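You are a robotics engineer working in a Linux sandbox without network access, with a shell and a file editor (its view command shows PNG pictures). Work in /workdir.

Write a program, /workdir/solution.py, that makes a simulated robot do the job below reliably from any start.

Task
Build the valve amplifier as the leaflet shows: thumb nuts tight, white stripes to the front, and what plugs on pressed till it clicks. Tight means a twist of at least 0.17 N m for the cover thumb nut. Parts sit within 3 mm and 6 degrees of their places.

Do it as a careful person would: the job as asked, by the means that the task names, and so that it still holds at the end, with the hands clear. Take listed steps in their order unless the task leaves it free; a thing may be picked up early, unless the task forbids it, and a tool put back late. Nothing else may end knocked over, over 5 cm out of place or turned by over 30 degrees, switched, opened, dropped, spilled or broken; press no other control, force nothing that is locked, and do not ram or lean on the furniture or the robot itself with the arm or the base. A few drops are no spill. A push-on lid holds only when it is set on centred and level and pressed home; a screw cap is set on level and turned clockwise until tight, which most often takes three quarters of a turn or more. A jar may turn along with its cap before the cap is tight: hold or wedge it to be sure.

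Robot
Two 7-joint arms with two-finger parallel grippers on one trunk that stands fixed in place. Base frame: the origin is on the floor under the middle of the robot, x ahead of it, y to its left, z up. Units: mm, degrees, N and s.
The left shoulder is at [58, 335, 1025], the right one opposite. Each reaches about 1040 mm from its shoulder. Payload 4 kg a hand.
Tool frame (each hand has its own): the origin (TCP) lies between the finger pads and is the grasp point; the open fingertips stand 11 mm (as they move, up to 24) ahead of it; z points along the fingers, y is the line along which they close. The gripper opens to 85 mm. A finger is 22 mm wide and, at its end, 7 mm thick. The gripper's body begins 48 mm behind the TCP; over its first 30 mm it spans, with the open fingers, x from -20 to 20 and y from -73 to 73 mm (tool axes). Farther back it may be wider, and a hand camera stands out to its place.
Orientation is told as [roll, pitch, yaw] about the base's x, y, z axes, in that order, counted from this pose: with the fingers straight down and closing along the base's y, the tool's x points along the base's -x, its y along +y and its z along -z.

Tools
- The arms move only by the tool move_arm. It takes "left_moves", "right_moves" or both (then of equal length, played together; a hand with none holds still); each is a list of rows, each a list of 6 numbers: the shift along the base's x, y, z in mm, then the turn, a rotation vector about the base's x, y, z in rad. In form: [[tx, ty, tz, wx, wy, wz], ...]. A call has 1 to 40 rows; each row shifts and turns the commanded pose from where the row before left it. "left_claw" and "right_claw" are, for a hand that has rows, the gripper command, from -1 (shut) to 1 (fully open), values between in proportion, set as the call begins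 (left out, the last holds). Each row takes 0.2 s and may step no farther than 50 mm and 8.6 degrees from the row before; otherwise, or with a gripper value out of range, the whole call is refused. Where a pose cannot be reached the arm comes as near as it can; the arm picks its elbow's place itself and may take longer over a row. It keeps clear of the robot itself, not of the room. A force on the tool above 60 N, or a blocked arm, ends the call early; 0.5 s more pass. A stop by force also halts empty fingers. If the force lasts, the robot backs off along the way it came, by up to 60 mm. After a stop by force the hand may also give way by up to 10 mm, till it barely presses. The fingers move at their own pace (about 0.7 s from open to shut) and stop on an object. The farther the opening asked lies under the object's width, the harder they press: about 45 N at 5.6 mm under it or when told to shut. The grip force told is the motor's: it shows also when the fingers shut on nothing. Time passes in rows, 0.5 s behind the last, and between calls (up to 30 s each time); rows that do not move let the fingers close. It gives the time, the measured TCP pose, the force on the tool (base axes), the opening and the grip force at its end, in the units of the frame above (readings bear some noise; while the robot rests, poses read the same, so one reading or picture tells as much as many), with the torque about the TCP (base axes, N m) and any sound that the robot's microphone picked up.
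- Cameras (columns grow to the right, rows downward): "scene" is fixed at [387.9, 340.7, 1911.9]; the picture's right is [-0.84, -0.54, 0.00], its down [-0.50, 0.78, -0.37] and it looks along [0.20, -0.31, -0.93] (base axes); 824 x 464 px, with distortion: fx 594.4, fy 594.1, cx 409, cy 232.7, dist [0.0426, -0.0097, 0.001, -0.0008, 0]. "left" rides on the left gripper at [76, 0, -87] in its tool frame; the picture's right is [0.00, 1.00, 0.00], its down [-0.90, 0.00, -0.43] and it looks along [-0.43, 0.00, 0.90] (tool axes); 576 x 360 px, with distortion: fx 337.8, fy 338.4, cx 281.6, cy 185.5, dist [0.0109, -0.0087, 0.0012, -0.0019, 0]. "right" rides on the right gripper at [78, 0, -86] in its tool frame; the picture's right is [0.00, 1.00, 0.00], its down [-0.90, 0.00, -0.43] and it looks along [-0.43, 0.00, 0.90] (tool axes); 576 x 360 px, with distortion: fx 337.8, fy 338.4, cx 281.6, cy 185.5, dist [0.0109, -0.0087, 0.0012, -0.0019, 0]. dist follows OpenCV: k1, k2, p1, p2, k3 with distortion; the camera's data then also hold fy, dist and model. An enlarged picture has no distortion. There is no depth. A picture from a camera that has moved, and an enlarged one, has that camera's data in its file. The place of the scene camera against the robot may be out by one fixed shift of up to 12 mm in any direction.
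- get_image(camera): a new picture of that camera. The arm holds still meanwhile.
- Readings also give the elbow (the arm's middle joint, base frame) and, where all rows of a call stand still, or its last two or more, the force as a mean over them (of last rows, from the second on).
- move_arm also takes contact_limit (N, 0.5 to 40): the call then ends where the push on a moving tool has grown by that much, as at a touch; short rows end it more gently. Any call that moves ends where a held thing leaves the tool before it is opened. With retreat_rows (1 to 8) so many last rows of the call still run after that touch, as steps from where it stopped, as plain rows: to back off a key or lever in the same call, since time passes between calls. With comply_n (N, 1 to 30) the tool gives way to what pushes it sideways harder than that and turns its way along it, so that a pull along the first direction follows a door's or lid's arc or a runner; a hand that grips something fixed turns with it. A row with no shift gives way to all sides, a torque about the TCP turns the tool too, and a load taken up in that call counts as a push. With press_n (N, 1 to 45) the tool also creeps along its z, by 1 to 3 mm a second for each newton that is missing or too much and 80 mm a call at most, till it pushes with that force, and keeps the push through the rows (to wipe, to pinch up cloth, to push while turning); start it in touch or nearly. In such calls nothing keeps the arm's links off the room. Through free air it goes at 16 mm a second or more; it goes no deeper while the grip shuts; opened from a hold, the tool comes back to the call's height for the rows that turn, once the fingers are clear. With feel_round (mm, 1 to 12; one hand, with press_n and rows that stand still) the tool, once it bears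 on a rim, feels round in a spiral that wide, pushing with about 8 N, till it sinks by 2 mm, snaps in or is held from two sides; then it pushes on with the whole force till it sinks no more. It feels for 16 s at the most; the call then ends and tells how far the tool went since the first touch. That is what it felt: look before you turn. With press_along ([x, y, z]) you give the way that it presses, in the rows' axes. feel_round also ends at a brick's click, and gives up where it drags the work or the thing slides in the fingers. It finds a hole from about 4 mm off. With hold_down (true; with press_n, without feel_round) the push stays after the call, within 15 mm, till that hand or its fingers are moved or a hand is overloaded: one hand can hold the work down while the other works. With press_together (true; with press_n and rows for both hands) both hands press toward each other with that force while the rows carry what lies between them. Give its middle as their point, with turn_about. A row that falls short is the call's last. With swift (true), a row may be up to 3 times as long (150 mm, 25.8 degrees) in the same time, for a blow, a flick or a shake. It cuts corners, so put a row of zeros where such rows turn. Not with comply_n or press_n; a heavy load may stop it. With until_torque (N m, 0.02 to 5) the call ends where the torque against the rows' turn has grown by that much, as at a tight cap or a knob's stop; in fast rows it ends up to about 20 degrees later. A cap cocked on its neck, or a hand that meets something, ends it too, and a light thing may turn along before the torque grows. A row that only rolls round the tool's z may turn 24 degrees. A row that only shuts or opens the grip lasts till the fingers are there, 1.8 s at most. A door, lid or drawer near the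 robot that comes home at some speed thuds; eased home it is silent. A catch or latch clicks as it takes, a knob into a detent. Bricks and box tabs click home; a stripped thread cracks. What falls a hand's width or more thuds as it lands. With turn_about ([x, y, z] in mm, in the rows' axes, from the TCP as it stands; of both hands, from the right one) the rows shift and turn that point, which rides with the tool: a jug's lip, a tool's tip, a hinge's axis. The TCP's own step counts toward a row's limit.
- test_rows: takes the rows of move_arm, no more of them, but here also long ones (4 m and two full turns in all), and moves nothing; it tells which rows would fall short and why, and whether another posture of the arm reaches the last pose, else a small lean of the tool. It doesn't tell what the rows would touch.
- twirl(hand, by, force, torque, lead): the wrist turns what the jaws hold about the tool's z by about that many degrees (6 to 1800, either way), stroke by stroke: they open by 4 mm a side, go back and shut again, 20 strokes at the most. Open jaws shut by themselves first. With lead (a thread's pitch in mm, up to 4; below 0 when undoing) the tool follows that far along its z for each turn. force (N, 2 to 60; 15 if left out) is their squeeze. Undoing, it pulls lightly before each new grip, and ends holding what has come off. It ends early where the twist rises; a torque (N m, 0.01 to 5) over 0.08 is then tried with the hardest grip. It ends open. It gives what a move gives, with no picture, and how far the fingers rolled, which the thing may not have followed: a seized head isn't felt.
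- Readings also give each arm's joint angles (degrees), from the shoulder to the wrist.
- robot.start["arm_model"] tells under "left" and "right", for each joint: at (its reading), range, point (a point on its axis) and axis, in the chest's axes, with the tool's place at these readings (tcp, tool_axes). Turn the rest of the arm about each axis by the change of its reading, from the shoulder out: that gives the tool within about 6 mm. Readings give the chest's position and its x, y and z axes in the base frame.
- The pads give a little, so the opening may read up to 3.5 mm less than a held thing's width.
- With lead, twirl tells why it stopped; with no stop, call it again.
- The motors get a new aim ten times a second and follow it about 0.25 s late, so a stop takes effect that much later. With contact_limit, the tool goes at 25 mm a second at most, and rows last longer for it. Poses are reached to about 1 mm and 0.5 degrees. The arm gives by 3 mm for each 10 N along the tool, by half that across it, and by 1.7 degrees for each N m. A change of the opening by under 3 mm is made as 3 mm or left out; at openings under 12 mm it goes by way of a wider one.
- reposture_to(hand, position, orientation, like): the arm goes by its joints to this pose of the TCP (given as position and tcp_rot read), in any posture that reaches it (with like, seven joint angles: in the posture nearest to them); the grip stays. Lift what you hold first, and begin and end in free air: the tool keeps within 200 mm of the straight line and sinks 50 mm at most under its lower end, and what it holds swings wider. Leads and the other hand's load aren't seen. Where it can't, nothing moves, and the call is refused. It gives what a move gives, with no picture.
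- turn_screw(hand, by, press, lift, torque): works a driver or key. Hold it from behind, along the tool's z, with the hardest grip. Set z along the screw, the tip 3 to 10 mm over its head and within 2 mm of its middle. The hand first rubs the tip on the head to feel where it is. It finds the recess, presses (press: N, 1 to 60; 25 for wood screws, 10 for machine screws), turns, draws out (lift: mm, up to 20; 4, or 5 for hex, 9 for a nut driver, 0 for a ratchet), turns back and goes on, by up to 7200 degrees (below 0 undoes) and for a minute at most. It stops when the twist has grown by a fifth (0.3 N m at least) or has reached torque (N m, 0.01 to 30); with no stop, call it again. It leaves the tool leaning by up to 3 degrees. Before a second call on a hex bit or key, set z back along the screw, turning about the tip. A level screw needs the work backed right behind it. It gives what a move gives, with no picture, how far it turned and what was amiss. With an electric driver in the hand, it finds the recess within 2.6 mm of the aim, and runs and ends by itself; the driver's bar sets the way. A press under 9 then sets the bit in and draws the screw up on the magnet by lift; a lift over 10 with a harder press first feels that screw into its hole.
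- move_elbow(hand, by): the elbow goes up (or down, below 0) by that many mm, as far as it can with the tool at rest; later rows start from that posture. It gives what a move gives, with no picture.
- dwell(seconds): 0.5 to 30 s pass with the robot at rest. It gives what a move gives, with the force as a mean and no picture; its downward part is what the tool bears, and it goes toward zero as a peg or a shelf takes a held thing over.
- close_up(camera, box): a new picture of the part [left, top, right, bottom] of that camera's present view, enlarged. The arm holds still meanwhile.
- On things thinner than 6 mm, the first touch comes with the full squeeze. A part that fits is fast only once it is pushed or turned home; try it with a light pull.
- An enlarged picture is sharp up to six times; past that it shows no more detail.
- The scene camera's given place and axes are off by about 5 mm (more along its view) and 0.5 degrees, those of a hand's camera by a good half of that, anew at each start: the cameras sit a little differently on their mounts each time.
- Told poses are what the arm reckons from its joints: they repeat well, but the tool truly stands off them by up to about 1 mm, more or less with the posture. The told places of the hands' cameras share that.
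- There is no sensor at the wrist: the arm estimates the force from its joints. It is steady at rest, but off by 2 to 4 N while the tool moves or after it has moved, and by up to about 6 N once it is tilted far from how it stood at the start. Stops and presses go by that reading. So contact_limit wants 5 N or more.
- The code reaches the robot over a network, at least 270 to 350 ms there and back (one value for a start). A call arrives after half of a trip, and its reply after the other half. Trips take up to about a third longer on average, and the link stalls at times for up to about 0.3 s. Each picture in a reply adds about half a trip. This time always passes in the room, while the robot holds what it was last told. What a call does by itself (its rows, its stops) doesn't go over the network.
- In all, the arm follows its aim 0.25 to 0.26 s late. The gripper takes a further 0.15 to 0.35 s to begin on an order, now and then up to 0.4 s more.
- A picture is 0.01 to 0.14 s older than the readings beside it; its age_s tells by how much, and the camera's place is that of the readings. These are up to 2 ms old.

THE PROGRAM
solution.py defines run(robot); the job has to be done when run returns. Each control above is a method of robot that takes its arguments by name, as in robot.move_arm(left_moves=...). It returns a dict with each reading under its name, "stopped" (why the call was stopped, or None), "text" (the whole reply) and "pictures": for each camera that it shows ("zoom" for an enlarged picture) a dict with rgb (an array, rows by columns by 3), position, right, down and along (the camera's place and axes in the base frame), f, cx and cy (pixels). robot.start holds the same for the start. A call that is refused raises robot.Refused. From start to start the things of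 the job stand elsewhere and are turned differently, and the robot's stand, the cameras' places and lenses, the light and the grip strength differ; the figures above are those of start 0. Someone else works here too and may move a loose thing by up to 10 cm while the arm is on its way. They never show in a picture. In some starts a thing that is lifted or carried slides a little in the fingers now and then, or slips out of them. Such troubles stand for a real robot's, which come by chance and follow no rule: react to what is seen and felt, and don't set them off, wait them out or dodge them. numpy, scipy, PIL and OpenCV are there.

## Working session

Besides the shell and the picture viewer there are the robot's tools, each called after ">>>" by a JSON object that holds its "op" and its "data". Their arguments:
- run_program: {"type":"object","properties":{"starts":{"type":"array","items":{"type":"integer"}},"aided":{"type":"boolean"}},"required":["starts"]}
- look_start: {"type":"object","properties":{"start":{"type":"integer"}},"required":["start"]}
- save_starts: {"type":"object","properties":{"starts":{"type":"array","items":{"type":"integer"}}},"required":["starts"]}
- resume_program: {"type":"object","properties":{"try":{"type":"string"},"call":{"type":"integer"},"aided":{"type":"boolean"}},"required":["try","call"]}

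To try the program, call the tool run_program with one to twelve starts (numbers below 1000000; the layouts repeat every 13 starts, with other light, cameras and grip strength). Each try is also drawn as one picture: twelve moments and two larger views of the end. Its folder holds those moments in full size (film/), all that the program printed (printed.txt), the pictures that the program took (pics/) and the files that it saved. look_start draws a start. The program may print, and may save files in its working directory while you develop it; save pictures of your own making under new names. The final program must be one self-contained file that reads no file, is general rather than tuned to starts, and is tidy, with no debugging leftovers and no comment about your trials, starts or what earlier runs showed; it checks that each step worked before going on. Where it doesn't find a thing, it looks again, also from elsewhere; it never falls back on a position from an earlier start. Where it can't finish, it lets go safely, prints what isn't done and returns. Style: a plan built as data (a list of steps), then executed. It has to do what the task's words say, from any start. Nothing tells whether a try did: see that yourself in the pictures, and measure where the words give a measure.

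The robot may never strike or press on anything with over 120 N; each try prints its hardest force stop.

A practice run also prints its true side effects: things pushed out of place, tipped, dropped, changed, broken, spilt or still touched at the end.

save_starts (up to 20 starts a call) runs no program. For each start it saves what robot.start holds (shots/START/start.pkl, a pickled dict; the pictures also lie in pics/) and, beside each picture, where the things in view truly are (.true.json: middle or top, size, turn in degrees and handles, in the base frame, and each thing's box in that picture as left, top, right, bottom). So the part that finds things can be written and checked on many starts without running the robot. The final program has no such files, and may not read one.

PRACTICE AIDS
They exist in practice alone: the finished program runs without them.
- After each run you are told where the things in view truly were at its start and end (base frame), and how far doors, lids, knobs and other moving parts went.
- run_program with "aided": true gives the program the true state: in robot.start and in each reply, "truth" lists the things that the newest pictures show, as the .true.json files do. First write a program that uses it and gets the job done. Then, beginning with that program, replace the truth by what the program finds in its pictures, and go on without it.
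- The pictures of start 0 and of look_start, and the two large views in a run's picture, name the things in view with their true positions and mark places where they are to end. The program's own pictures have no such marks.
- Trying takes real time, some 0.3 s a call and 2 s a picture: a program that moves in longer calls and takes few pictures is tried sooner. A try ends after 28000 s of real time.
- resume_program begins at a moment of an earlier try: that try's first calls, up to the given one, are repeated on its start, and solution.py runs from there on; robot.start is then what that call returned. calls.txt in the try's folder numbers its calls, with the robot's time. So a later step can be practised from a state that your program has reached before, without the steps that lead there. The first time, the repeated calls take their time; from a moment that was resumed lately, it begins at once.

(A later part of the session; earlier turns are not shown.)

```bash
cd /workdir; cat src/53_find.py src/90_dev.py
```

```text
# ---------------------------------------------------------------------------
# Finding things by their colours
# ---------------------------------------------------------------------------

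STEEP_ENOUGH = 0.4  # the sine of the flattest line of sight that tells where a thing lies


def tones(rgb):
    """Brightness and two hues, on a scale on which they vary evenly."""
    r, g, b = np.log(np.maximum(rgb, 0) + 25).T
    return (r + g + b) / 3, r - g, g - b


def likelihoods(rgb, names=MATERIAL):
    """For each material, the log-likelihood that each of these pixels shows it."""
    seen, odds = tones(rgb), np.full((len(names), len(rgb)), -2.5, np.float32)
    for row, name in zip(odds, names):
        for rank, look in enumerate(np.float32(LOOKS[name])):
            misfit = sum(((value - usual) / spread) ** 2 for value, usual, spread in zip(seen, tones(look[:3]), look[3:]))
            np.maximum(row, -np.log(look[3:]).sum() - 3.5 * np.log1p(misfit / 4) - min(rank, 1), out=row)
    return odds


def colour_balance(views):
    """The factors that give the mat its usual colour in the pictures of one camera."""
    rgb = np.vstack([view.rgb[::5, ::5].reshape(-1, 3) for view in views])
    usual = PALETTE[MATERIAL["mat"]]

    def mat_pixels(balance):
        odds = likelihoods(rgb * balance, ("mat", "table", "plate"))
        return (odds[0] > np.maximum(odds[1:].max(0), 5)) & (rgb @ balance > 330), odds.max(0).sum()

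    trials = np.float32([np.exp(light + np.array([red, 0, blue])) for light in (-0.3, -0.15, 0, 0.15, 0.3)
                         for red in (-0.1, -0.05, 0, 0.05, 0.1) for blue in (-0.16, -0.08, 0, 0.08, 0.16)])
    balance = max(trials, key=lambda trial: mat_pixels(trial)[1])
    for _ in range(3):
        mat = mat_pixels(balance)[0]
        balance = usual / np.median(rgb[mat], axis=0) if mat.mean() > 0.02 else balance
    return balance


class Evidence:
    """What the pixels of a view look like, against what is so far believed to be in each."""

    def __init__(self, view):
        self.view, self.eye = view, view.eye.astype(np.float32)
        self.size = (view.size + 1) // 2
        self.odds = likelihoods(view.rgb[::2, ::2].reshape(-1, 3))
        self.rays = view.rays(2 * np.indices(self.size[::-1])[::-1].reshape(2, -1).T)
        self.masked = np.isfinite(trace(view.hands, view.eye, self.rays)[0]).reshape(self.size[::-1])
        self.begin()

    def begin(self, scene=None):
        """Believes in bare ground and in what the scene holds. The hands, foreign things and flat rays tell nothing."""
        odds = self.odds[[MATERIAL["mat"], MATERIAL["table"]]]
        self.believed, self.depth = odds.max(0), np.full(len(self.rays), 5000, np.float32)
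        blind = ndimage.binary_dilation(self.masked, iterations=3).ravel() | (self.rays[:, 2] > -STEEP_ENOUGH)
        if scene:
            drop = (scene.table.pose[2, 3] - self.eye[2]) / np.minimum(self.rays[:, 2:], -1e-3)
            spots = cells(self.eye + drop * self.rays)
            blind |= scene.foreign[spots]
            self.believed = np.select([scene.off_mat[spots] < -12, scene.off_mat[spots] > 15], odds, self.believed)
            for body in [scene.chassis, *scene.things]:
                self.explain(body)
        self.depth[blind] = 0

    def locate(self, points):
        """The flat index of the pixel of each point, and whether the view holds it."""
        p = (points - self.eye) @ self.view.pose[:3, :3].astype(np.float32)
        scale = np.float32(self.view.f / 2) / np.maximum(p[..., 2], 1)
        u, v = ((p[..., k] * scale + np.float32(self.view.centre[k] / 2 + 1.5)).astype(np.int32) - 1 for k in (0, 1))
        inside = (u >= 0) & (u < self.size[0]) & (v >= 0) & (v < self.size[1])
        return (v * self.size[0] + u) * inside, inside

    def explain(self, body):
        """Takes the body as found."""
        depth, material, _ = trace([body], self.view.eye, self.rays)
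        nearer = np.flatnonzero(depth < self.depth)
        self.depth[nearer], self.believed[nearer] = depth[nearer], self.odds[material[nearer], nearer]

    def gain(self, shape, poses, spacing):
        """For each pose: how much better a shape there explains the view (log-likelihood by mm2)."""
        gains = np.zeros(len(poses), np.float32)
        near = np.flatnonzero(self.view.shows(self.view.project(poses[:, :3, 3]), -40))
        points, normals, materials, areas = shape.skin(spacing)
        for chunk in np.array_split(near, 1 + len(near) * len(points) // 300000):
            places = carried(poses[chunk], points)
            index, inside = self.locate(places)
            to_eye = np.einsum("kij,ki->kj", poses[chunk, :3, :3], self.eye - poses[chunk, :3, 3])
            span = np.sqrt(np.einsum("knj,knj->kn", places - self.eye, places - self.eye))
            facing = (to_eye @ normals.T - np.sum(points * normals, 1)) / span
            weight = np.maximum(facing, 0) * areas * (inside & (span < self.depth[index] + 2))
            weight *= (points[:, 2] >= 0) | (poses[chunk, 2, 2, None] < 0.8)  # pins stand in a holder
            odds = self.odds[materials, index] - self.believed[index]
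            gains[chunk] = np.sum(weight * odds.clip(-DOUBT[materials], 5), 1)
        return gains


def total_gain(evidence, shape, poses, spacing):
    return sum(one.gain(shape, np.asarray(poses), spacing) for one in evidence)


def climb(evidence, body, spacing, steps):
    """Moves a body uphill in its gain, by steps of (shift, lift, yaw, tilt). Gives its pose."""
    T = body.pose
    for step in steps:
        sizes = np.r_[step[0], step[0], step[1], np.radians([step[3], step[3], step[2]])]
        moves = [move for move in np.vstack([np.diag(sizes), -np.diag(sizes)]) if move.any()]
        for _ in range(5):
            poses = [T] + [twist(move, apply(T, body.shape.middle)) @ T for move in moves]
            gains = total_gain(evidence, body.shape, poses, spacing)
            if gains[1:].max() <= gains[0]:
                break
            T = poses[gains.argmax()]
    return T


def seen_as(evidence, materials, height):
    """For each view and each cell of the map at this height: its likeness to these materials, and whether it shows."""
    places = np.dstack([MAP_PLACES, np.broadcast_to(height, MAP_SIZE)]).astype(np.float32)
    odds, shown = [], []
    for one in evidence:
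        index, inside = one.locate(places)
        odds.append(np.stack([one.odds[MATERIAL[name], index] for name in materials]))
        shown.append(inside & (one.depth[index] > 0))
    return np.stack(odds, 1), np.stack(shown)


def opened(mask, radius):
    return cv2.morphologyEx(mask.astype(np.uint8), cv2.MORPH_OPEN, disc(radius)) > 0


def find_chassis(evidence, table):
    """The chassis as these views show it, or None."""
    height = table + MAT_THICKNESS + PLATE_HEIGHT
    (plate, mat), shown = seen_as(evidence, ("plate", "mat"), height)
    votes = np.sum(shown * np.where(plate > np.maximum(mat, 2), 1, -1), 0) > 0
    crowd = cv2.GaussianBlur(votes.astype(np.float32), (0, 0), 70 / CELL)
    middle = np.r_[MAP_PLACES.reshape(-1, 2)[crowd.argmax()], height]
    poses = np.array([offset @ shift(middle) @ turn(Z, yaw) for offset in lattice((45, 45, 0), 15)
                      for yaw in range(0, 180, 6)])
    start = poses[total_gain(evidence, CHASSIS, poses, 22).argmax()]
    views, fits = [one.view for one in evidence], []
    for T in (start, start @ turn(Z, 180)):
        T = climb(evidence, Body(CHASSIS, T), 9, [(8, 0, 3, 0), (4, 4, 1.5, 0), (2, 2, 0.7, 0)])
        fits.append(fit_edges(views, Body(CHASSIS, T), belief((6, 6, 6), (0.02, 0.02, 3)), reaches=(4, 2.5, 1.5), spacing=5))
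    best = max(fits, key=lambda fit: fit.support)
    return Body(CHASSIS, best.pose) if best.support > 0.4 else None


def camera_turns(groups, chassis):
    """For each group of views, the turn of its camera about the fingers with which all agree on the chassis."""
    size = 6 + 3 * len(groups)
    normal, right = np.eye(size) / np.radians(0.3) ** 2, np.zeros(size)
    normal[:6, :6] = belief(20, (0.03, 0.03, 5))
    for number, views in enumerate(groups):
        for view in views:
            fit = fit_edges([view], chassis, belief(6, 1), reaches=(4, 2.5, 1.5, 1), spacing=4)
            if fit.support > 0.5 and fit.count > 60:
                R, J = view.pose[:3, :3], np.eye(6, size)
                lever = chassis.middle - view.hands[0].pose[:3, 3]
                J[:, 6 + 3 * number:9 + 3 * number] = -np.vstack([np.cross(R.T, lever).T, R])
                weight = np.linalg.inv(np.linalg.inv(fit.information + belief(20, 5)) + np.linalg.inv(belief(0.7, 0.1)))
                normal += J.T @ weight @ J
                right += J.T @ weight @ motion(chassis.pose, fit.pose, chassis.middle)
    return np.linalg.solve(normal, right)[6:].reshape(-1, 3)


def best_span(coordinates, scores):
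    """The stretch of a coordinate over which the scores add up to most, and that sum."""
    order = np.argsort(coordinates)
    sums = np.cumsum(scores[order])
    end = np.argmax(sums - np.minimum.accumulate(sums))
    begin = np.argmin(sums[:end + 1])
    return coordinates[order[[begin, end]]], sums[end] - sums[begin]


def find_mat(evidence, table):
    """The mat as a body, and the map of where bare table or mat shows."""
    (mat, wood), shown = seen_as(evidence, ("mat", "table"), table + MAT_THICKNESS)
    votes = np.sum(shown * (np.maximum(mat, wood) > 2) * np.clip(mat - wood, -2, 1), 0)[::2, ::2]
    places, votes, options = MAP_PLACES[::2, ::2][votes != 0], votes[votes != 0], []
    for yaw in range(-10, 11):
        along = places @ turn(Z, yaw)[:2, :2]
        spans = np.array([[-np.inf, np.inf], np.median(along[votes > 0, 1]) + np.array([-250, 250])])
        for k in (0, 1, 0):
            within = (spans[1 - k, 0] <= along[:, 1 - k]) & (along[:, 1 - k] <= spans[1 - k, 1])
            spans[k], total = best_span(along[within, k], votes[within])
        options.append((total, yaw, spans))
    _, yaw, spans = max(options, key=lambda option: option[0])
    slab = Shape(boxes=[((*spans[:, 0] - [0, 2], 0), (*spans[:, 1] + [2, 0], MAT_THICKNESS), "bore", "mat")])
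    return Body(slab, shift(0, 0, table) @ turn(Z, yaw)), opened(np.any(shown & (wood > np.maximum(mat, 2)), 0), 4)


@dataclass(eq=False)
class Thing(Body):
    """A loose or mounted thing. Its shape is the plain one for as long as its stripe has not been seen."""
    kind: Kind = None
    mounted: bool = False

    @property
    def upright(self):
        return lean(self.pose) < 35

    @property
    def read(self):
        return self.shape is self.kind.shape

    def lies_like(self, other):
        return np.linalg.norm(self.middle - other.middle) < 4 and self.pose[:3, 2] @ other.pose[:3, 2] > 0.99


class Scene:
    """What is known of the table and of all that stands on it."""

    def __init__(self, evidence, chassis):
        self.chassis, self.things = chassis, []
        table = chassis.pose[2, 3] - PLATE_HEIGHT - MAT_THICKNESS
        self.mat, wood = find_mat(evidence, table)
        self.table = Body(Shape(boxes=[((0, -1000, -20), (1500, 1000, 0), "table", "table")]), shift(0, 0, table))
        spots = apply(inverse(self.mat.pose), np.dstack([MAP_PLACES, np.zeros(MAP_SIZE)]))
        self.off_mat = np.maximum(self.mat.shape.low - spots, spots - self.mat.shape.high)[..., :2].max(-1)
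        self.ground = (table + MAT_THICKNESS * (self.off_mat < 1)).astype(np.float32)
        patches, _ = ndimage.label(opened(~wood & (self.off_mat > 0), 36))
        self.foreign = (patches > 0) & (np.bincount(patches.ravel())[patches] > (150 / CELL) ** 2)  # clutter or floor
        behind = (spots[..., 0] > self.mat.shape.high[0] + 8) & ~wood
        self.foreign = ndimage.binary_dilation(self.foreign, iterations=40, mask=self.foreign | behind)
        clutter = self.foreign & (MAP_PLACES[..., 0] > self.mat.middle[0])
        self.leeway = np.where(self.off_mat > 0, CELL * ndimage.distance_transform_edt(~clutter), np.inf)
        self.barrier = self.ground + np.minimum(2 * CELL * ndimage.distance_transform_edt(clutter), 250).astype(np.float32)
        self.range = self.off_mat + 1000 * ndimage.binary_erosion(self.foreign, disc(12))  # how far out things lie

    def bodies(self, *but):
        return [self.chassis, self.mat, self.table, *(thing for thing in self.things if thing not in but)]

    def terrain(self, *but, extra=()):
        return Terrain(self.barrier, [self.chassis, *extra, *(thing for thing in self.things if thing not in but)])

    def move_chassis(self, T):
        """Takes the chassis to be at this pose, with all that is on it."""
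        moved = T @ inverse(self.chassis.pose)
        for body in [self.chassis, *(thing for thing in self.things if thing.mounted)]:
            body.pose = moved @ body.pose

    def seated(self, seat):
        """The thing that is mounted on a seat of the chassis, or None."""
        return next((thing for thing in self.things if thing.mounted and distance(thing.pose, self.chassis.pose @ seat) < 15), None)

    def floor(self, points):
        """The height of the table, the mat or the chassis' plate under these points."""
        on_plate = np.all(np.abs(apply(inverse(self.chassis.pose), points)[..., :2]) < CHASSIS.high[:2], -1)
        return np.where(on_plate, self.chassis.pose[2, 3], self.ground[cells(points)])

    def settled(self, thing):
        """The thing's pose if it rests on level ground, else the pose that it has; and how far to trust it."""
        axis = thing.pose[:3, 2]
        rest = Z * np.sign(axis[2]) if abs(axis[2]) > 0.7 else unit(axis * [1, 1, 0])
        T = twist(np.r_[0, 0, 0, swing(axis, rest)], thing.middle) @ thing.pose
        points = apply(T, thing.kind.shape.hull(4))
        in_ring = thing.kind.plug and thing.upright
        foot = T[2, 3] - RING_HEIGHT if in_ring else points[:, 2].min()
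        contact = points[points[:, 2] < points[:, 2].min() + 3.5]
        heights = self.floor(np.vstack([contact + 4 * way for way in (X, Y, -X, -Y)]))
        rough = heights.max() > self.ground.max() + 1 or np.ptp(heights) > 1 or (foot - heights[0] > 7 and not in_ring)
        if rough or (thing.kind.shape is COVER and rest[2] == 0):
            return thing.pose, belief(4, (7, 7, 12))
        tilt = 0.4 if rest[2] else 2.5
        return shift(0, 0, heights[0] - foot) @ T, belief((4, 4, 0.5), (tilt, tilt, 12))

    def fit(self, thing, views, reach=4.5, extra=()):
        """The fit of a thing that lies within this reach of where it is thought to be."""
        (T, prior), others = self.settled(thing), [*self.bodies(thing), *extra]
        T = slide_to_edges(views, Body(thing.shape, T), lattice((reach, reach, 0), 1.5), others)
        return fit_edges(views, Body(thing.shape, T), prior, others, (2.5, 1.5, 0.8))

    def seeds(self, evidence, within):
        """Spots at which the views see something that they don't explain."""
        places = np.dstack([MAP_PLACES, self.ground])[::2, ::2]
        places[..., 2] = self.floor(places) + 8
        votes = np.zeros(places.shape[:2], np.float32)
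        for one in evidence:
            index, inside = one.locate(places.astype(np.float32))
            strange = (one.odds.max(0) - one.believed > 1.5)[index]
            votes += inside * (np.linalg.norm(places - one.eye, axis=2) < one.depth[index]) * (2.0 * strange - 0.99)
        busy = cv2.GaussianBlur((votes > 0).astype(np.float32), (0, 0), 2.2) > 0.22
        return (places - 8 * Z)[busy & (self.range[::2, ::2] < within) & (np.indices(busy.shape).sum(0) % 2 == 0)]

    def guesses(self, evidence, kind, spots):
        """Distinct poses at which a thing of this kind may be."""
        shape, rests = kind.shape.plain, np.array(kind.rests(), np.float32)
        poses = np.tile(rests, (len(spots), 1, 1, 1))
        poses[..., :3, 3] += spots[:, None]
        gains = total_gain(evidence, shape, poses.reshape(-1, 4, 4), shape.radius / 2.2).reshape(poses.shape[:2])
        leading = (gains >= np.sort(gains)[:, -min(3, len(rests)), None]) & (gains > 0.3 * kind.least_gain)
        poses = poses[leading | ((np.abs(rests[:, 2, 2]) > 0.9) & (gains > -kind.least_gain))]
        gains = total_gain(evidence, shape, poses, min(shape.radius / 4.5, 8))
        poses, distinct = poses[np.argsort(-gains)[:np.sum(gains > 0.7 * kind.least_gain)]], []
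        middles = carried(poses, shape.middle[None])[:, 0]
        while len(poses):
            distinct.append(poses[0].astype(float))
            apart = np.linalg.norm(middles - middles[0], axis=1) > 0.35 * shape.radius + 4
            other = apart | (poses[:, :3, 2] @ poses[0, :3, 2] < 0.8)
            poses, middles = poses[other], middles[other]
        return distinct + [self.chassis.pose @ seat for seat in kind.seats]

    def clashes(self, thing):
        """Whether a thing would lie well inside another."""
        points = apply(thing.pose, thing.kind.shape.skin(5)[0])
        others = [other for other in self.things if not (other.kind.name == "ring" and thing.kind.plug and thing.upright)]
        if not any(distance(thing.pose, self.chassis.pose @ seat) < 15 for seat in thing.kind.seats):
            others.append(self.chassis)
        return any(np.mean(other.gap(points) < -3) > 0.1 for other in others
                   if np.linalg.norm(other.middle - thing.middle) < other.shape.radius + thing.shape.radius)

    def lacking(self, kind):
        return kind.count - sum(thing.kind is kind for thing in self.things)

    def ring_under(self, thing):
        """The ring in which a plug must stand, if it is not yet known."""
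        foot = np.r_[thing.pose[:2, 3], self.ground[cells(thing.pose[:3, 3])]]
        known = any(other.shape is RING and np.linalg.norm(other.pose[:3, 3] - foot) < 15 for other in self.things)
        stands = thing.kind.plug and thing.upright and thing.pose[2, 3] < foot[2] + 2 * RING_HEIGHT
        return [Thing(RING, shift(foot), KINDS["ring"])] if stands and not known else []

    def search(self, evidence, within=220):
        """Adds the things that are lacking. Colours propose each, and its edges must bear it out."""
        for one in evidence:
            one.begin(self)
        views, spots = [one.view for one in evidence], self.seeds(evidence, within)
        sought, queue, tick, merits = list(filter(self.lacking, KINDS.values())), [], itertools.count(), {}

        def offer(thing, stage, trust):
            gain = total_gain(evidence, thing.shape, [thing.pose], thing.shape.radius / 7)[0]
            if gain * max(trust, 1) > thing.kind.least_gain:
                heapq.heappush(queue, (-gain * trust, next(tick), thing, stage, trust, len(self.things)))

        for kind in sought:
            for T in self.guesses(evidence, kind, spots):
                offer(Thing(kind.shape.plain, T, kind), "guessed", 1.3)
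        while queue:
            score, _, thing, stage, trust, known_then = heapq.heappop(queue)
            if self.lacking(thing.kind) < -1:
                continue
            if known_then < len(self.things):
                offer(thing, stage, trust)
            elif stage == "guessed":
                free = 0 if thing.upright and thing.kind.plug or not thing.kind.radius else 1
                thing.pose = climb(evidence, thing, thing.shape.radius / 6, [(3, 0, 8, 0), (1.5, 2 * free, 4, 6 * free)])
                offer(thing, "placed", 1.0)
            elif self.clashes(thing):
                continue
            elif stage in ("placed", "rival"):
                fit = self.fit(thing, views)
                thing.pose = fit.pose
                among_clutter = self.leeway[cells(thing.middle)] < 40
                if fit.support > (0.7 if among_clutter else 0.5) and fit.count > 8:
                    offer(thing, "borne out", fit.support ** 2)
                    if stage == "placed" and thing.kind.plug:
                        for kind in (kind for kind in sought if kind.plug and kind is not thing.kind):
                            offer(Thing(kind.shape.plain, thing.pose, kind), "rival", 1.0)
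            else:
                for new in [thing, *self.ring_under(thing)]:
                    merits[new] = -score * trust
                    self.things.append(new)
                    for one in evidence:
                        one.explain(new)
        for thing in sorted(merits, key=merits.get):
            if self.lacking(thing.kind) < 0:
                self.things.remove(thing)


# DEV ONLY
import os, pickle, time, traceback
np.set_printoptions(precision=1, suppress=True, linewidth=400)
DEV = dict(job=None, calls=0, views=0, t=0.0, cpu=time.process_time(), file=None, only=None, t0=time.time(), limit=7000)
def log(*a):
    line = f"[{DEV['calls']} v{DEV['views']} {DEV['t']:.0f}s] " + ' '.join(str(x).replace('\n', '') for x in a)
    if DEV['job'] is None: print(line); return
    if DEV['file'] is None: DEV['file'] = open('log.txt', 'w')
    DEV['file'].write(line + '\n'); DEV['file'].flush()
def note(link, name, arguments, reply):
    DEV['calls'] += 1; DEV['t'] = reply.get('time', DEV['t'])
    if time.time() - DEV['t0'] > DEV['limit']: log('OUT OF TIME'); raise SystemExit
    if 'truth' in reply: DEV['truth'] = reply['truth']
    heard = [l for l in reply['text'].splitlines() if l.startswith('heard')]
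    if reply.get('stopped') or heard or name == 'reposture_to' or 'press_n' in arguments:
        n = 'left' if 'left_moves' in arguments or arguments.get('hand') == 'left' else 'right'
        extra = [l for l in reply['text'].splitlines() if not l.startswith(('left', 'right', 'time', 'chest', 'truth', 'heard', 'stop'))]
        log('  call', name, {k: v for k, v in arguments.items() if 'moves' not in k and k not in ('like', 'position', 'orientation')}, str(reply.get('stopped'))[:110], heard, reply.get(n + '_force'), reply.get(n + '_width'), str(extra)[:200])
def moved(h, poses, reply, options):
    extra = [l for l in reply['text'].splitlines() if not l.startswith(('left_', 'right_', 'time', 'chest', 'truth', 'heard', 'stop', 'left joints', 'right joints'))]
    log('    mv', h.name[0], len(poses) - 1, {k[-5:]: round(v, 2) if isinstance(v, float) else v for k, v in options.items()}, 'at', h.pose[:3, 3], 'err', h.pose[:3, 3] - poses[-1][:3, 3], round(angle_between(h.pose, poses[-1]), 1),
        'F', h.reading('force'), 'Mz', h.reading('wrist_torque')[2], 'w', h.width, 'q', h.joints.round().astype(int), str(extra)[:200] if extra else '')
def freeze(job):
    S = job.scene
    tup = lambda t: (t.kind.name, t.pose, t.mounted, t.shape is t.kind.shape)
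    return dict(hands=[(h.told_mount, h.mount, h.balance, h.aim, h.parked) for h in job.hands], chassis=S and S.chassis.pose, things=S and [tup(t) for t in S.things],
                load=job.load and (tup(job.load.thing), job.load.grasp, job.load.width))
def keep(hand, view):
    DEV['views'] += 1
    job = DEV['job']
    if job is None: return
    os.makedirs('v', exist_ok=True)
    pickle.dump(dict(call=DEV['calls'], hand=hand.name, jpg=cv2.imencode('.webp', np.clip(view.rgb, 0, 255).astype('u1'), [cv2.IMWRITE_WEBP_QUALITY, 96])[1], told=view.told, pose=view.pose, f=view.f, centre=view.centre,
                     tool=view.hands[0].pose, width=view.width, truth=DEV.get('truth'), **freeze(job)), open(f"v/{DEV['views']}.pkl", 'wb'))
def checkpoint(job, plan):
    log('== done; next:', plan[0].name if plan else None, 'cpu', round(time.process_time() - DEV['cpu']), 'real', round(time.time() - DEV['t0']))
    S = job.scene
    if not os.path.exists('scene.pkl'):
        pickle.dump(({k: v for k, v in S.__dict__.items() if isinstance(v, np.ndarray)}, S.mat.shape.boxes, S.mat.pose, S.table.shape.boxes, S.table.pose), open('scene.pkl', 'wb'))
    pickle.dump(dict(left=len(plan), **freeze(job)), open(f"cp{DEV['calls']}.pkl", 'wb'))
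def thaw(folder, state):
    S = Scene.__new__(Scene); arrays, mb, mp, tb, tp = pickle.load(open(folder + '/scene.pkl', 'rb')); S.__dict__.update(arrays)
    S.mat, S.table, S.chassis = Body(Shape(boxes=mb), mp), Body(Shape(boxes=tb), tp), Body(CHASSIS, state['chassis'])
    S.things = [Thing(KINDS[n].shape if read else KINDS[n].shape.plain, T, KINDS[n], m) for n, T, m, read in state['things']]
    return S
def begin(job, plan):
    DEV['job'] = job
    import builtins
    plain = builtins.print
    globals()['print'] = lambda *a: (log('PRINT', *a), plain(*a) if not str(a[0]).startswith('done') else None)
    cfg = eval(open('/workdir/cfg.txt').read()); cfg = cfg.get(int(os.getcwd().split('start')[-1]), cfg)
    if cfg.get('resume') and job.link.robot.start['time'] > 1:
        folder, call = cfg['resume']; state = pickle.load(open(f'{folder}/cp{call}.pkl', 'rb'))
        job.scene = thaw(folder, state); job.planner = Planner(job.scene, job.hands); DEV['calls'] += call
        for h, x in zip(job.hands, state['hands']): h.told_mount, h.mount, h.balance, h.aim, h.parked = x
        plan = plan[len(plan) - state['left']:]
    if cfg.get('only'): plan = [s for s in plan if s.name.startswith('find') or any(k in s.name for k in cfg['only'])]
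    DEV['limit'] = cfg.get('limit', 7000)
    for s in plan: s.tries = min(s.tries, cfg.get('tries', 99))
    if cfg.get('steps'): plan = plan[:cfg['steps']]
    return plan
```

```bash
cd /workdir; cat src/10_geom.py src/30_parts.py src/52_room.py
```

```text
import functools
import heapq
import itertools
import re
from dataclasses import dataclass, replace

import cv2
import numpy as np
from scipy import ndimage
from scipy.spatial.transform import Rotation

# ---------------------------------------------------------------------------
# Poses: 4 x 4 matrices, in mm and degrees
# ---------------------------------------------------------------------------

X, Y, Z = np.eye(3)


def unit(v):
    v = np.asarray(v, float)
    return v / np.maximum(np.linalg.norm(v, axis=-1, keepdims=True), 1e-12)


def pose(rotation=None, position=(0, 0, 0)):
    T = np.eye(4)
    if rotation is not None:
        T[:3, :3] = rotation
    T[:3, 3] = position
    return T


def shift(*offset):
    return pose(None, offset[0] if len(offset) == 1 else offset)


def raised(T, height):
    return shift(height * Z) @ T


def turn(axis, degrees, about=(0, 0, 0)):
    R = cv2.Rodrigues(unit(axis) * np.radians(degrees))[0]
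    return pose(R, about - R @ about)


def twist(step, about):
    """The motion of a shift step[:3] and a rotation vector step[3:] about a point."""
    R = cv2.Rodrigues(np.asarray(step[3:], float))[0]
    return pose(R, about - R @ about + step[:3])


def inverse(T):
    return np.linalg.inv(T)


def apply(T, points):
    return np.asarray(points, float) @ T[:3, :3].T + T[:3, 3]


def carried(poses, points):
    """These points of a frame, at each of its poses."""
    poses = np.asarray(poses, np.float32)
    return points.astype(np.float32) @ poses[:, :3, :3].swapaxes(1, 2) + poses[:, None, :3, 3]


def rotvec(R):
    return Rotation.from_matrix(R).as_rotvec()


def motion(A, B, about):
    """The shift of a point and the rotation vector that take pose A to pose B."""
    moved = B @ inverse(A)
    return np.r_[apply(moved, about) - about, rotvec(moved[:3, :3])]


def angle_between(A, B):
    return np.degrees(np.linalg.norm(rotvec(A[:3, :3] @ B[:3, :3].T)))


def distance(A, B):
    return np.linalg.norm(A[:3, 3] - B[:3, 3])


def wrap(degrees, period=360):
    return (degrees + period / 2) % period - period / 2


def heading(v):
    return np.degrees(np.arctan2(v[1], v[0]))


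def direction(bearing, slant):
    """The unit vector that leans from the upright by the slant, toward this bearing."""
    return (turn(Z, bearing) @ turn(Y, slant))[:3, 2]


def lean(T):
    """How far the z axis of a pose is off the upright."""
    return np.degrees(np.arccos(np.clip(T[2, 2], -1, 1)))


# ---------------------------------------------------------------------------
# The kit. Each part has its origin in the face that it sits on, z up and its stripe toward -y.
# The chassis has its origin in the middle of its plate, and its front toward -y.
# ---------------------------------------------------------------------------

TABLE_HEIGHT = 750.0  # about; the chassis tells it more closely
PLATE_HEIGHT = 50.0
MAT_THICKNESS = 11.0
SOCKET_HEIGHT = 12.0
RING_HEIGHT = 15.0
STUD_TOP = 61.0

FILTER_SOCKETS = [(-52, 62), (52, 62)]
RECTIFIER_SOCKETS = [(0, -12)]
POWER_SOCKETS = [(-122, -12), (-61, -12), (61, -12), (122, -12)]
DRIVER_SOCKETS = [(-122, -74), (122, -74)]
SOCKETS = FILTER_SOCKETS + RECTIFIER_SOCKETS + POWER_SOCKETS + DRIVER_SOCKETS
STUDS = [(-118, 62), (118, 62)]
FUSE_HOLDER = (0, 62)
SHAFTS = [(-58, -72), (0, -72), (58, -72)]

CHASSIS = Shape(
    lathes=[(c, (16.5, 0, "china side", 16.5, 12, "china", 10.3, 12, "groove", 0, 12)) for c in SOCKETS]
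    + [(FUSE_HOLDER, (8.6, 0, "black", 8.6, 22.5, "iron", 4.7, 22.5, "hole", 0, 22.5))]
    + [(c, (3, 43.5, "steel", 3, 60, "steel", 2, STUD_TOP, "steel", 0, STUD_TOP)) for c in STUDS]
    + [(c, (5.7, 0, "steel", 5.7, 2, "steel", 2.9, 2, "steel", 2.9, 15.5, "steel", 2, 16.5, "steel", 0, 16.5))
       for c in SHAFTS],
    boxes=[((-149.7, -104.7, -PLATE_HEIGHT), (149.7, 104.7, 0), "wall", "plate"),
           ((149.7, -106, -PLATE_HEIGHT), (162, 106, 0.3), "cheek", "cheek"),
           ((-162, -106, -PLATE_HEIGHT), (-149.7, 106, 0.3), "cheek", "cheek")]
    + [((x - 22.5, y - 22.5, 0), (x + 22.5, y + 22.5, 43.5), "iron", "iron") for x, y in STUDS],
    marks=[((x - 1, y - 15.7, 12), (x + 1, y - 11.7, 12.05), "mark") for x, y in SOCKETS])


def octal_base(paint):
    return 0, -12, paint, 4, -12, paint, 4, -9.5, "pins", 9.5, -9.5, "pins", 9.5, 0, paint, 15.3, 0, paint, 15.3, 20


def valve(paint, radius, height):
    dome = [(radius, height - 13), (0.84 * radius, height - 6.5), (0.5 * radius, height - 2), (0.1 * radius, height)]
    profile = (*octal_base(paint), "glass", min(radius, 14), 20, "glass", radius, 30, "glass",
               *dome[0], "mirror", *dome[1], "mirror", *dome[2], "mirror", *dome[3], "mirror", 0, height)
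    return Shape([((0, 0), profile)], marks=[((-2, -15.4, 1), (2, -15.3, 19.5), "stripe")])


RECTIFIER, POWER_VALVE, DRIVER = valve("black", 18, 91), valve("brown", 14, 77), valve("red", 13, 57)
CAPACITOR = Shape([((0, 0), (*octal_base("black"), "blue", 14.9, 20.2, "blue", 14.9, 57,
                             "blue", 13.3, 59, "blue", 11.5, 59, "lid", 0, 59))],
                  marks=[((-2, -15.4, 1), (2, -15.3, 55), "stripe")])
COVER = Shape([((0, 0), (4.5, 49.05, "hole", 0, 49.05))], [((-28.1, -28.1, 0), (28.1, 28.1, 49), "green", "green top")])
NUT = Shape([((0, 0), (0, 0, "hole", 3, 0, "brass", 7, 0, "brass side", 7, 5, "brass", 12.4, 5, "brass side",
                       12.4, 14, "brass", 3, 14, "hole", 0, 14))])
FUSE = Shape([((0, 0), (0, -20, "steel", 3.2, -20, "steel", 3.2, 0, "orange", 9, 0, "orange", 9, 13,
                        "orange", 8, 14, "orange", 0, 14))])
KNOB = Shape([((0, 0), (0, 0, "hole", 4, 0, "black", 13, 0, "black", 13, 17.8, "gloss", 12, 18.8, "gloss", 0, 18.8))],
             marks=[((-1.1, -13.1, 1.2), (1.1, -13, 17.8), "stripe"), ((-1.1, -12, 18.8), (1.1, -1.5, 18.85), "stripe")])
RING = Shape([((0, 0), (18, 0, "wood", 18, RING_HEIGHT, "wood top", 11, RING_HEIGHT, "bore", 11, 0, "mat", 0, 0))])
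FUSE_STAND = Shape([((0, 0), (11.8, 0, "wood", 11.8, 21, "wood top", 4.5, 21, "hole", 0, 21))])


@dataclass(eq=False)
class Kind:
    """A kind of thing: its shape, how it comes to rest, and how it goes onto the chassis."""
    name: str
    shape: Shape
    count: int
    radius: float = 0.0  # of the drum on which it lies on its side
    seats: tuple = ()  # its poses on the chassis
    entry: float = 0.0  # how high over its seat it stands if it misses
    gate: float = 0.0  # once it is lower than this, it has gone in
    home: float = 0.0  # how high over its seat it then comes to rest, till it is made fast
    period: int = 15  # the least turn after which it looks the same, as far as the planner cares
    plug: bool = False  # stands upright only in a ring
    clicks: bool = True

    @property
    def striped(self):
        return bool(self.shape.marks)

    @property
    def least_gain(self):
        return 1.5 * self.shape.radius ** 2

    def standing(self, yaw=0.0):
        return turn(Z, yaw) @ shift(0, 0, RING_HEIGHT if self.plug else FUSE_STAND.high[2] * (self.shape is FUSE))

    def lying(self, yaw):
        return shift(0, 0, self.radius) @ turn(Z, yaw) @ turn(Y, 90) @ shift(-self.shape.middle[2] * Z)

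    def rests(self):
        """Its poses on level ground, with its middle over the origin."""
        if self.shape is COVER:
            return [self.standing(yaw) for yaw in range(0, 90, 15)]
        on_its_head = [shift(self.shape.high[2] * Z) @ turn(Y, 180)] * (self.shape is FUSE)
        return [self.standing(), *on_its_head, *(self.lying(yaw) for yaw in range(0, 360, 15) if self.radius)]


def seats(places, height):
    return tuple(shift(x, y, height) for x, y in places)


def plug_kind(name, shape, radius, sockets):
    return Kind(name, shape, len(sockets), radius, seats(sockets, SOCKET_HEIGHT), 12, 6.5, 2.5, period=360, plug=True)


KINDS = {kind.name: kind for kind in (
    Kind("cover", COVER, 2, 28.1, seats(STUDS, 0), entry=44, gate=3, period=90, clicks=False),
    Kind("thumb nut", NUT, 2, 12.2, seats(STUDS, 49), entry=12, gate=9, home=6, clicks=False),
    Kind("fuse carrier", FUSE, 1, 9, seats([FUSE_HOLDER], 22.5), entry=20, gate=16, home=2.5),
    plug_kind("capacitor", CAPACITOR, 15.1, FILTER_SOCKETS),
    plug_kind("rectifier", RECTIFIER, 17.5, RECTIFIER_SOCKETS),
    plug_kind("power valve", POWER_VALVE, 15, POWER_SOCKETS),
    plug_kind("driver valve", DRIVER, 15, DRIVER_SOCKETS),
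    Kind("knob", KNOB, 3, 13, seats(SHAFTS, 3), entry=13.5, gate=9, home=1.7, period=360),
    Kind("ring", RING, 9), Kind("fuse stand", FUSE_STAND, 1))}


def fingertip(width):
    """How far the fingertips stand ahead of the TCP at this opening."""
    return np.sqrt(57.15 ** 2 - (width / 2 - 5.7) ** 2) - 32.6


def pad_edges(width):
    """The light edges of the finger pads, as the hand's camera sees them, against the dark of the fingers."""
    half, tip = width / 2, fingertip(width)
    return Shape(boxes=[((10, -200, -200), (10.7, 200, 200), "rubber", "rubber")],
                 marks=[((10.7, y, tip - 38), (10.75, y + 5.1, tip - 4.1), "pad") for y in (half + 1.7, -half - 6.8)])


@functools.lru_cache(maxsize=None)
def gripper(width):
    """The hand and its wrist in the tool frame, at an opening in whole mm."""
    half, tip, shut = width / 2, fingertip(width), 1 - width / 85
    knuckle = np.array([half + 7, tip - 45])
    corner = np.array([half + 25, tip - 51])
    links = [((12.7, -77.6), knuckle, 19.5, 5), (knuckle, corner, 13.5, 2),
             (corner, (62 - 4 * shut, 26 * shut - 90), 13.5, 4), ((62 - 4 * shut, 26 * shut - 90), (40, -85), 8, 2)]
    side = [((-11, half, tip - 38), (11, half + 7, tip)), ((-7.5, half + 7, tip - 45), (7.5, half + 13, tip - 6))]
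    for start, end, depth, count in links:
        side += [((-depth, y - 6, z - 6), (depth, y + 6, z + 6)) for y, z in np.linspace(start, end, count + 1)]
    boxes = side + [((low[0], -high[1], low[2]), (high[0], -low[1], high[2])) for low, high in side]
    boxes += [((-15, -20, -62), (15, 20, -49)), ((-15, -33, -74), (15, 33, -62)), ((-20, -43, -100), (20, 43, -74)),
              ((-53, -17, -121), (-28, 17, -83)), ((67, -13, -116), (99, 13, -83)), ((38, -6, -126), (70, 6, -103)),
              ((30, -49, -170), (79, 49, -136))]
    barrel = (0, -370, "finger", 62, -370, "finger", 62, -255, "finger", 38, -255, "finger", 38, -98, "finger", 0, -98)
    return Shape([((0, 0), barrel)], [(low, high, "finger", "finger") for low, high in boxes])


@functools.lru_cache(maxsize=None)
def gripper_points(width):
    """Points on the hand, closest together at its fingertips."""
    zones = ((5, -20, 50), (11, -125, -20), (24, -400, -125))
    hulls = [(gripper(width).hull(spacing), low, high) for spacing, low, high in zones]
    return np.vstack([points[(low < points[:, 2]) & (points[:, 2] <= high)] for points, low, high in hulls])


# ---------------------------------------------------------------------------
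# Free room: a height map of what stands on the table, and paths over it
# ---------------------------------------------------------------------------

CELL = 2.0
MAP_CORNER = np.array([300.0, -760.0])
MAP_SIZE = np.array([400, 760])
MAP_PLACES = MAP_CORNER + CELL * np.stack(np.indices(MAP_SIZE), -1)


def cells(points):
    index = np.clip(np.rint((points[..., :2] - MAP_CORNER) / CELL), 0, MAP_SIZE - 1).astype(np.intp)
    return index[..., 0], index[..., 1]


def disc(radius):
    reach = int(radius / CELL)
    return (np.hypot(*(np.indices((2 * reach + 1,) * 2) - reach)) <= radius / CELL).astype(np.uint8)


class Terrain:
    def __init__(self, ground, bodies=()):
        self.ground, self.maps = ground, {}
        self.things = np.zeros(MAP_SIZE, np.float32)
        for body in bodies:
            points = apply(body.pose, body.shape.skin(1.3)[0])
            np.maximum.at(self.things, cells(points), points[:, 2].astype(np.float32))

    def grown(self, margin):
        if margin not in self.maps:
            self.maps[margin] = np.maximum(cv2.dilate(self.things, disc(margin)) + 0.6 * margin, self.ground + 1)
        return self.maps[margin]

    def depth(self, points, margin):
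        """How far each point reaches into the ground, or into the margin around things."""
        return np.maximum(self.grown(margin)[cells(points)] - points[..., 2], 0)

    def headroom(self, poses, load):
        """How far each pose has to rise to take the load well over everything."""
        return self.depth(carried(poses, load) - 8 * Z, 12).max(1)

    def arch(self, A, B, load, long_way=False):
        """Rows from A to B in an arch that takes the load over everything."""
        line = np.array([A, *blend(A, B, long_way, step=8, step_angle=2.5)])
        floor = line[:, 2, 3] + self.headroom(line, load)
        floor[1:-1] = np.maximum(floor[1:-1], ndimage.maximum_filter1d(floor * (floor > line[:, 2, 3]), 5)[1:-1])
        line[:, 2, 3] = upper_hull(floor)
        corners = [[A, line[0]], line, [line[-1], B]]
        return [T for leg in corners if len(leg) > 2 or distance(*leg) > 1 or leg is line for T in thin_out(leg)]


def upper_hull(heights):
    """The lowest curve over these heights that has no dip."""
    index = np.arange(len(heights))
    corners = [0]
    while corners[-1] < index[-1]:
        last = corners[-1]
        corners.append(last + 1 + int(np.argmax((heights[last + 1:] - heights[last]) / (index[last + 1:] - last))))
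    return np.interp(index, corners, heights[corners])


def thin_out(line):
    """As few rows as follow this dense line of poses."""
    dense = [line[0]] + [T for A, B in zip(line, line[1:]) for T in blend(A, B, step=8, step_angle=1.4)]
    rows, last = [], dense[0]
    for here, after in zip(dense[1:], dense[2:]):
        if distance(last, after) > 47 or angle_between(last, after) > 8.4:
            rows.append(last := here)
    return rows + [dense[-1]]
```

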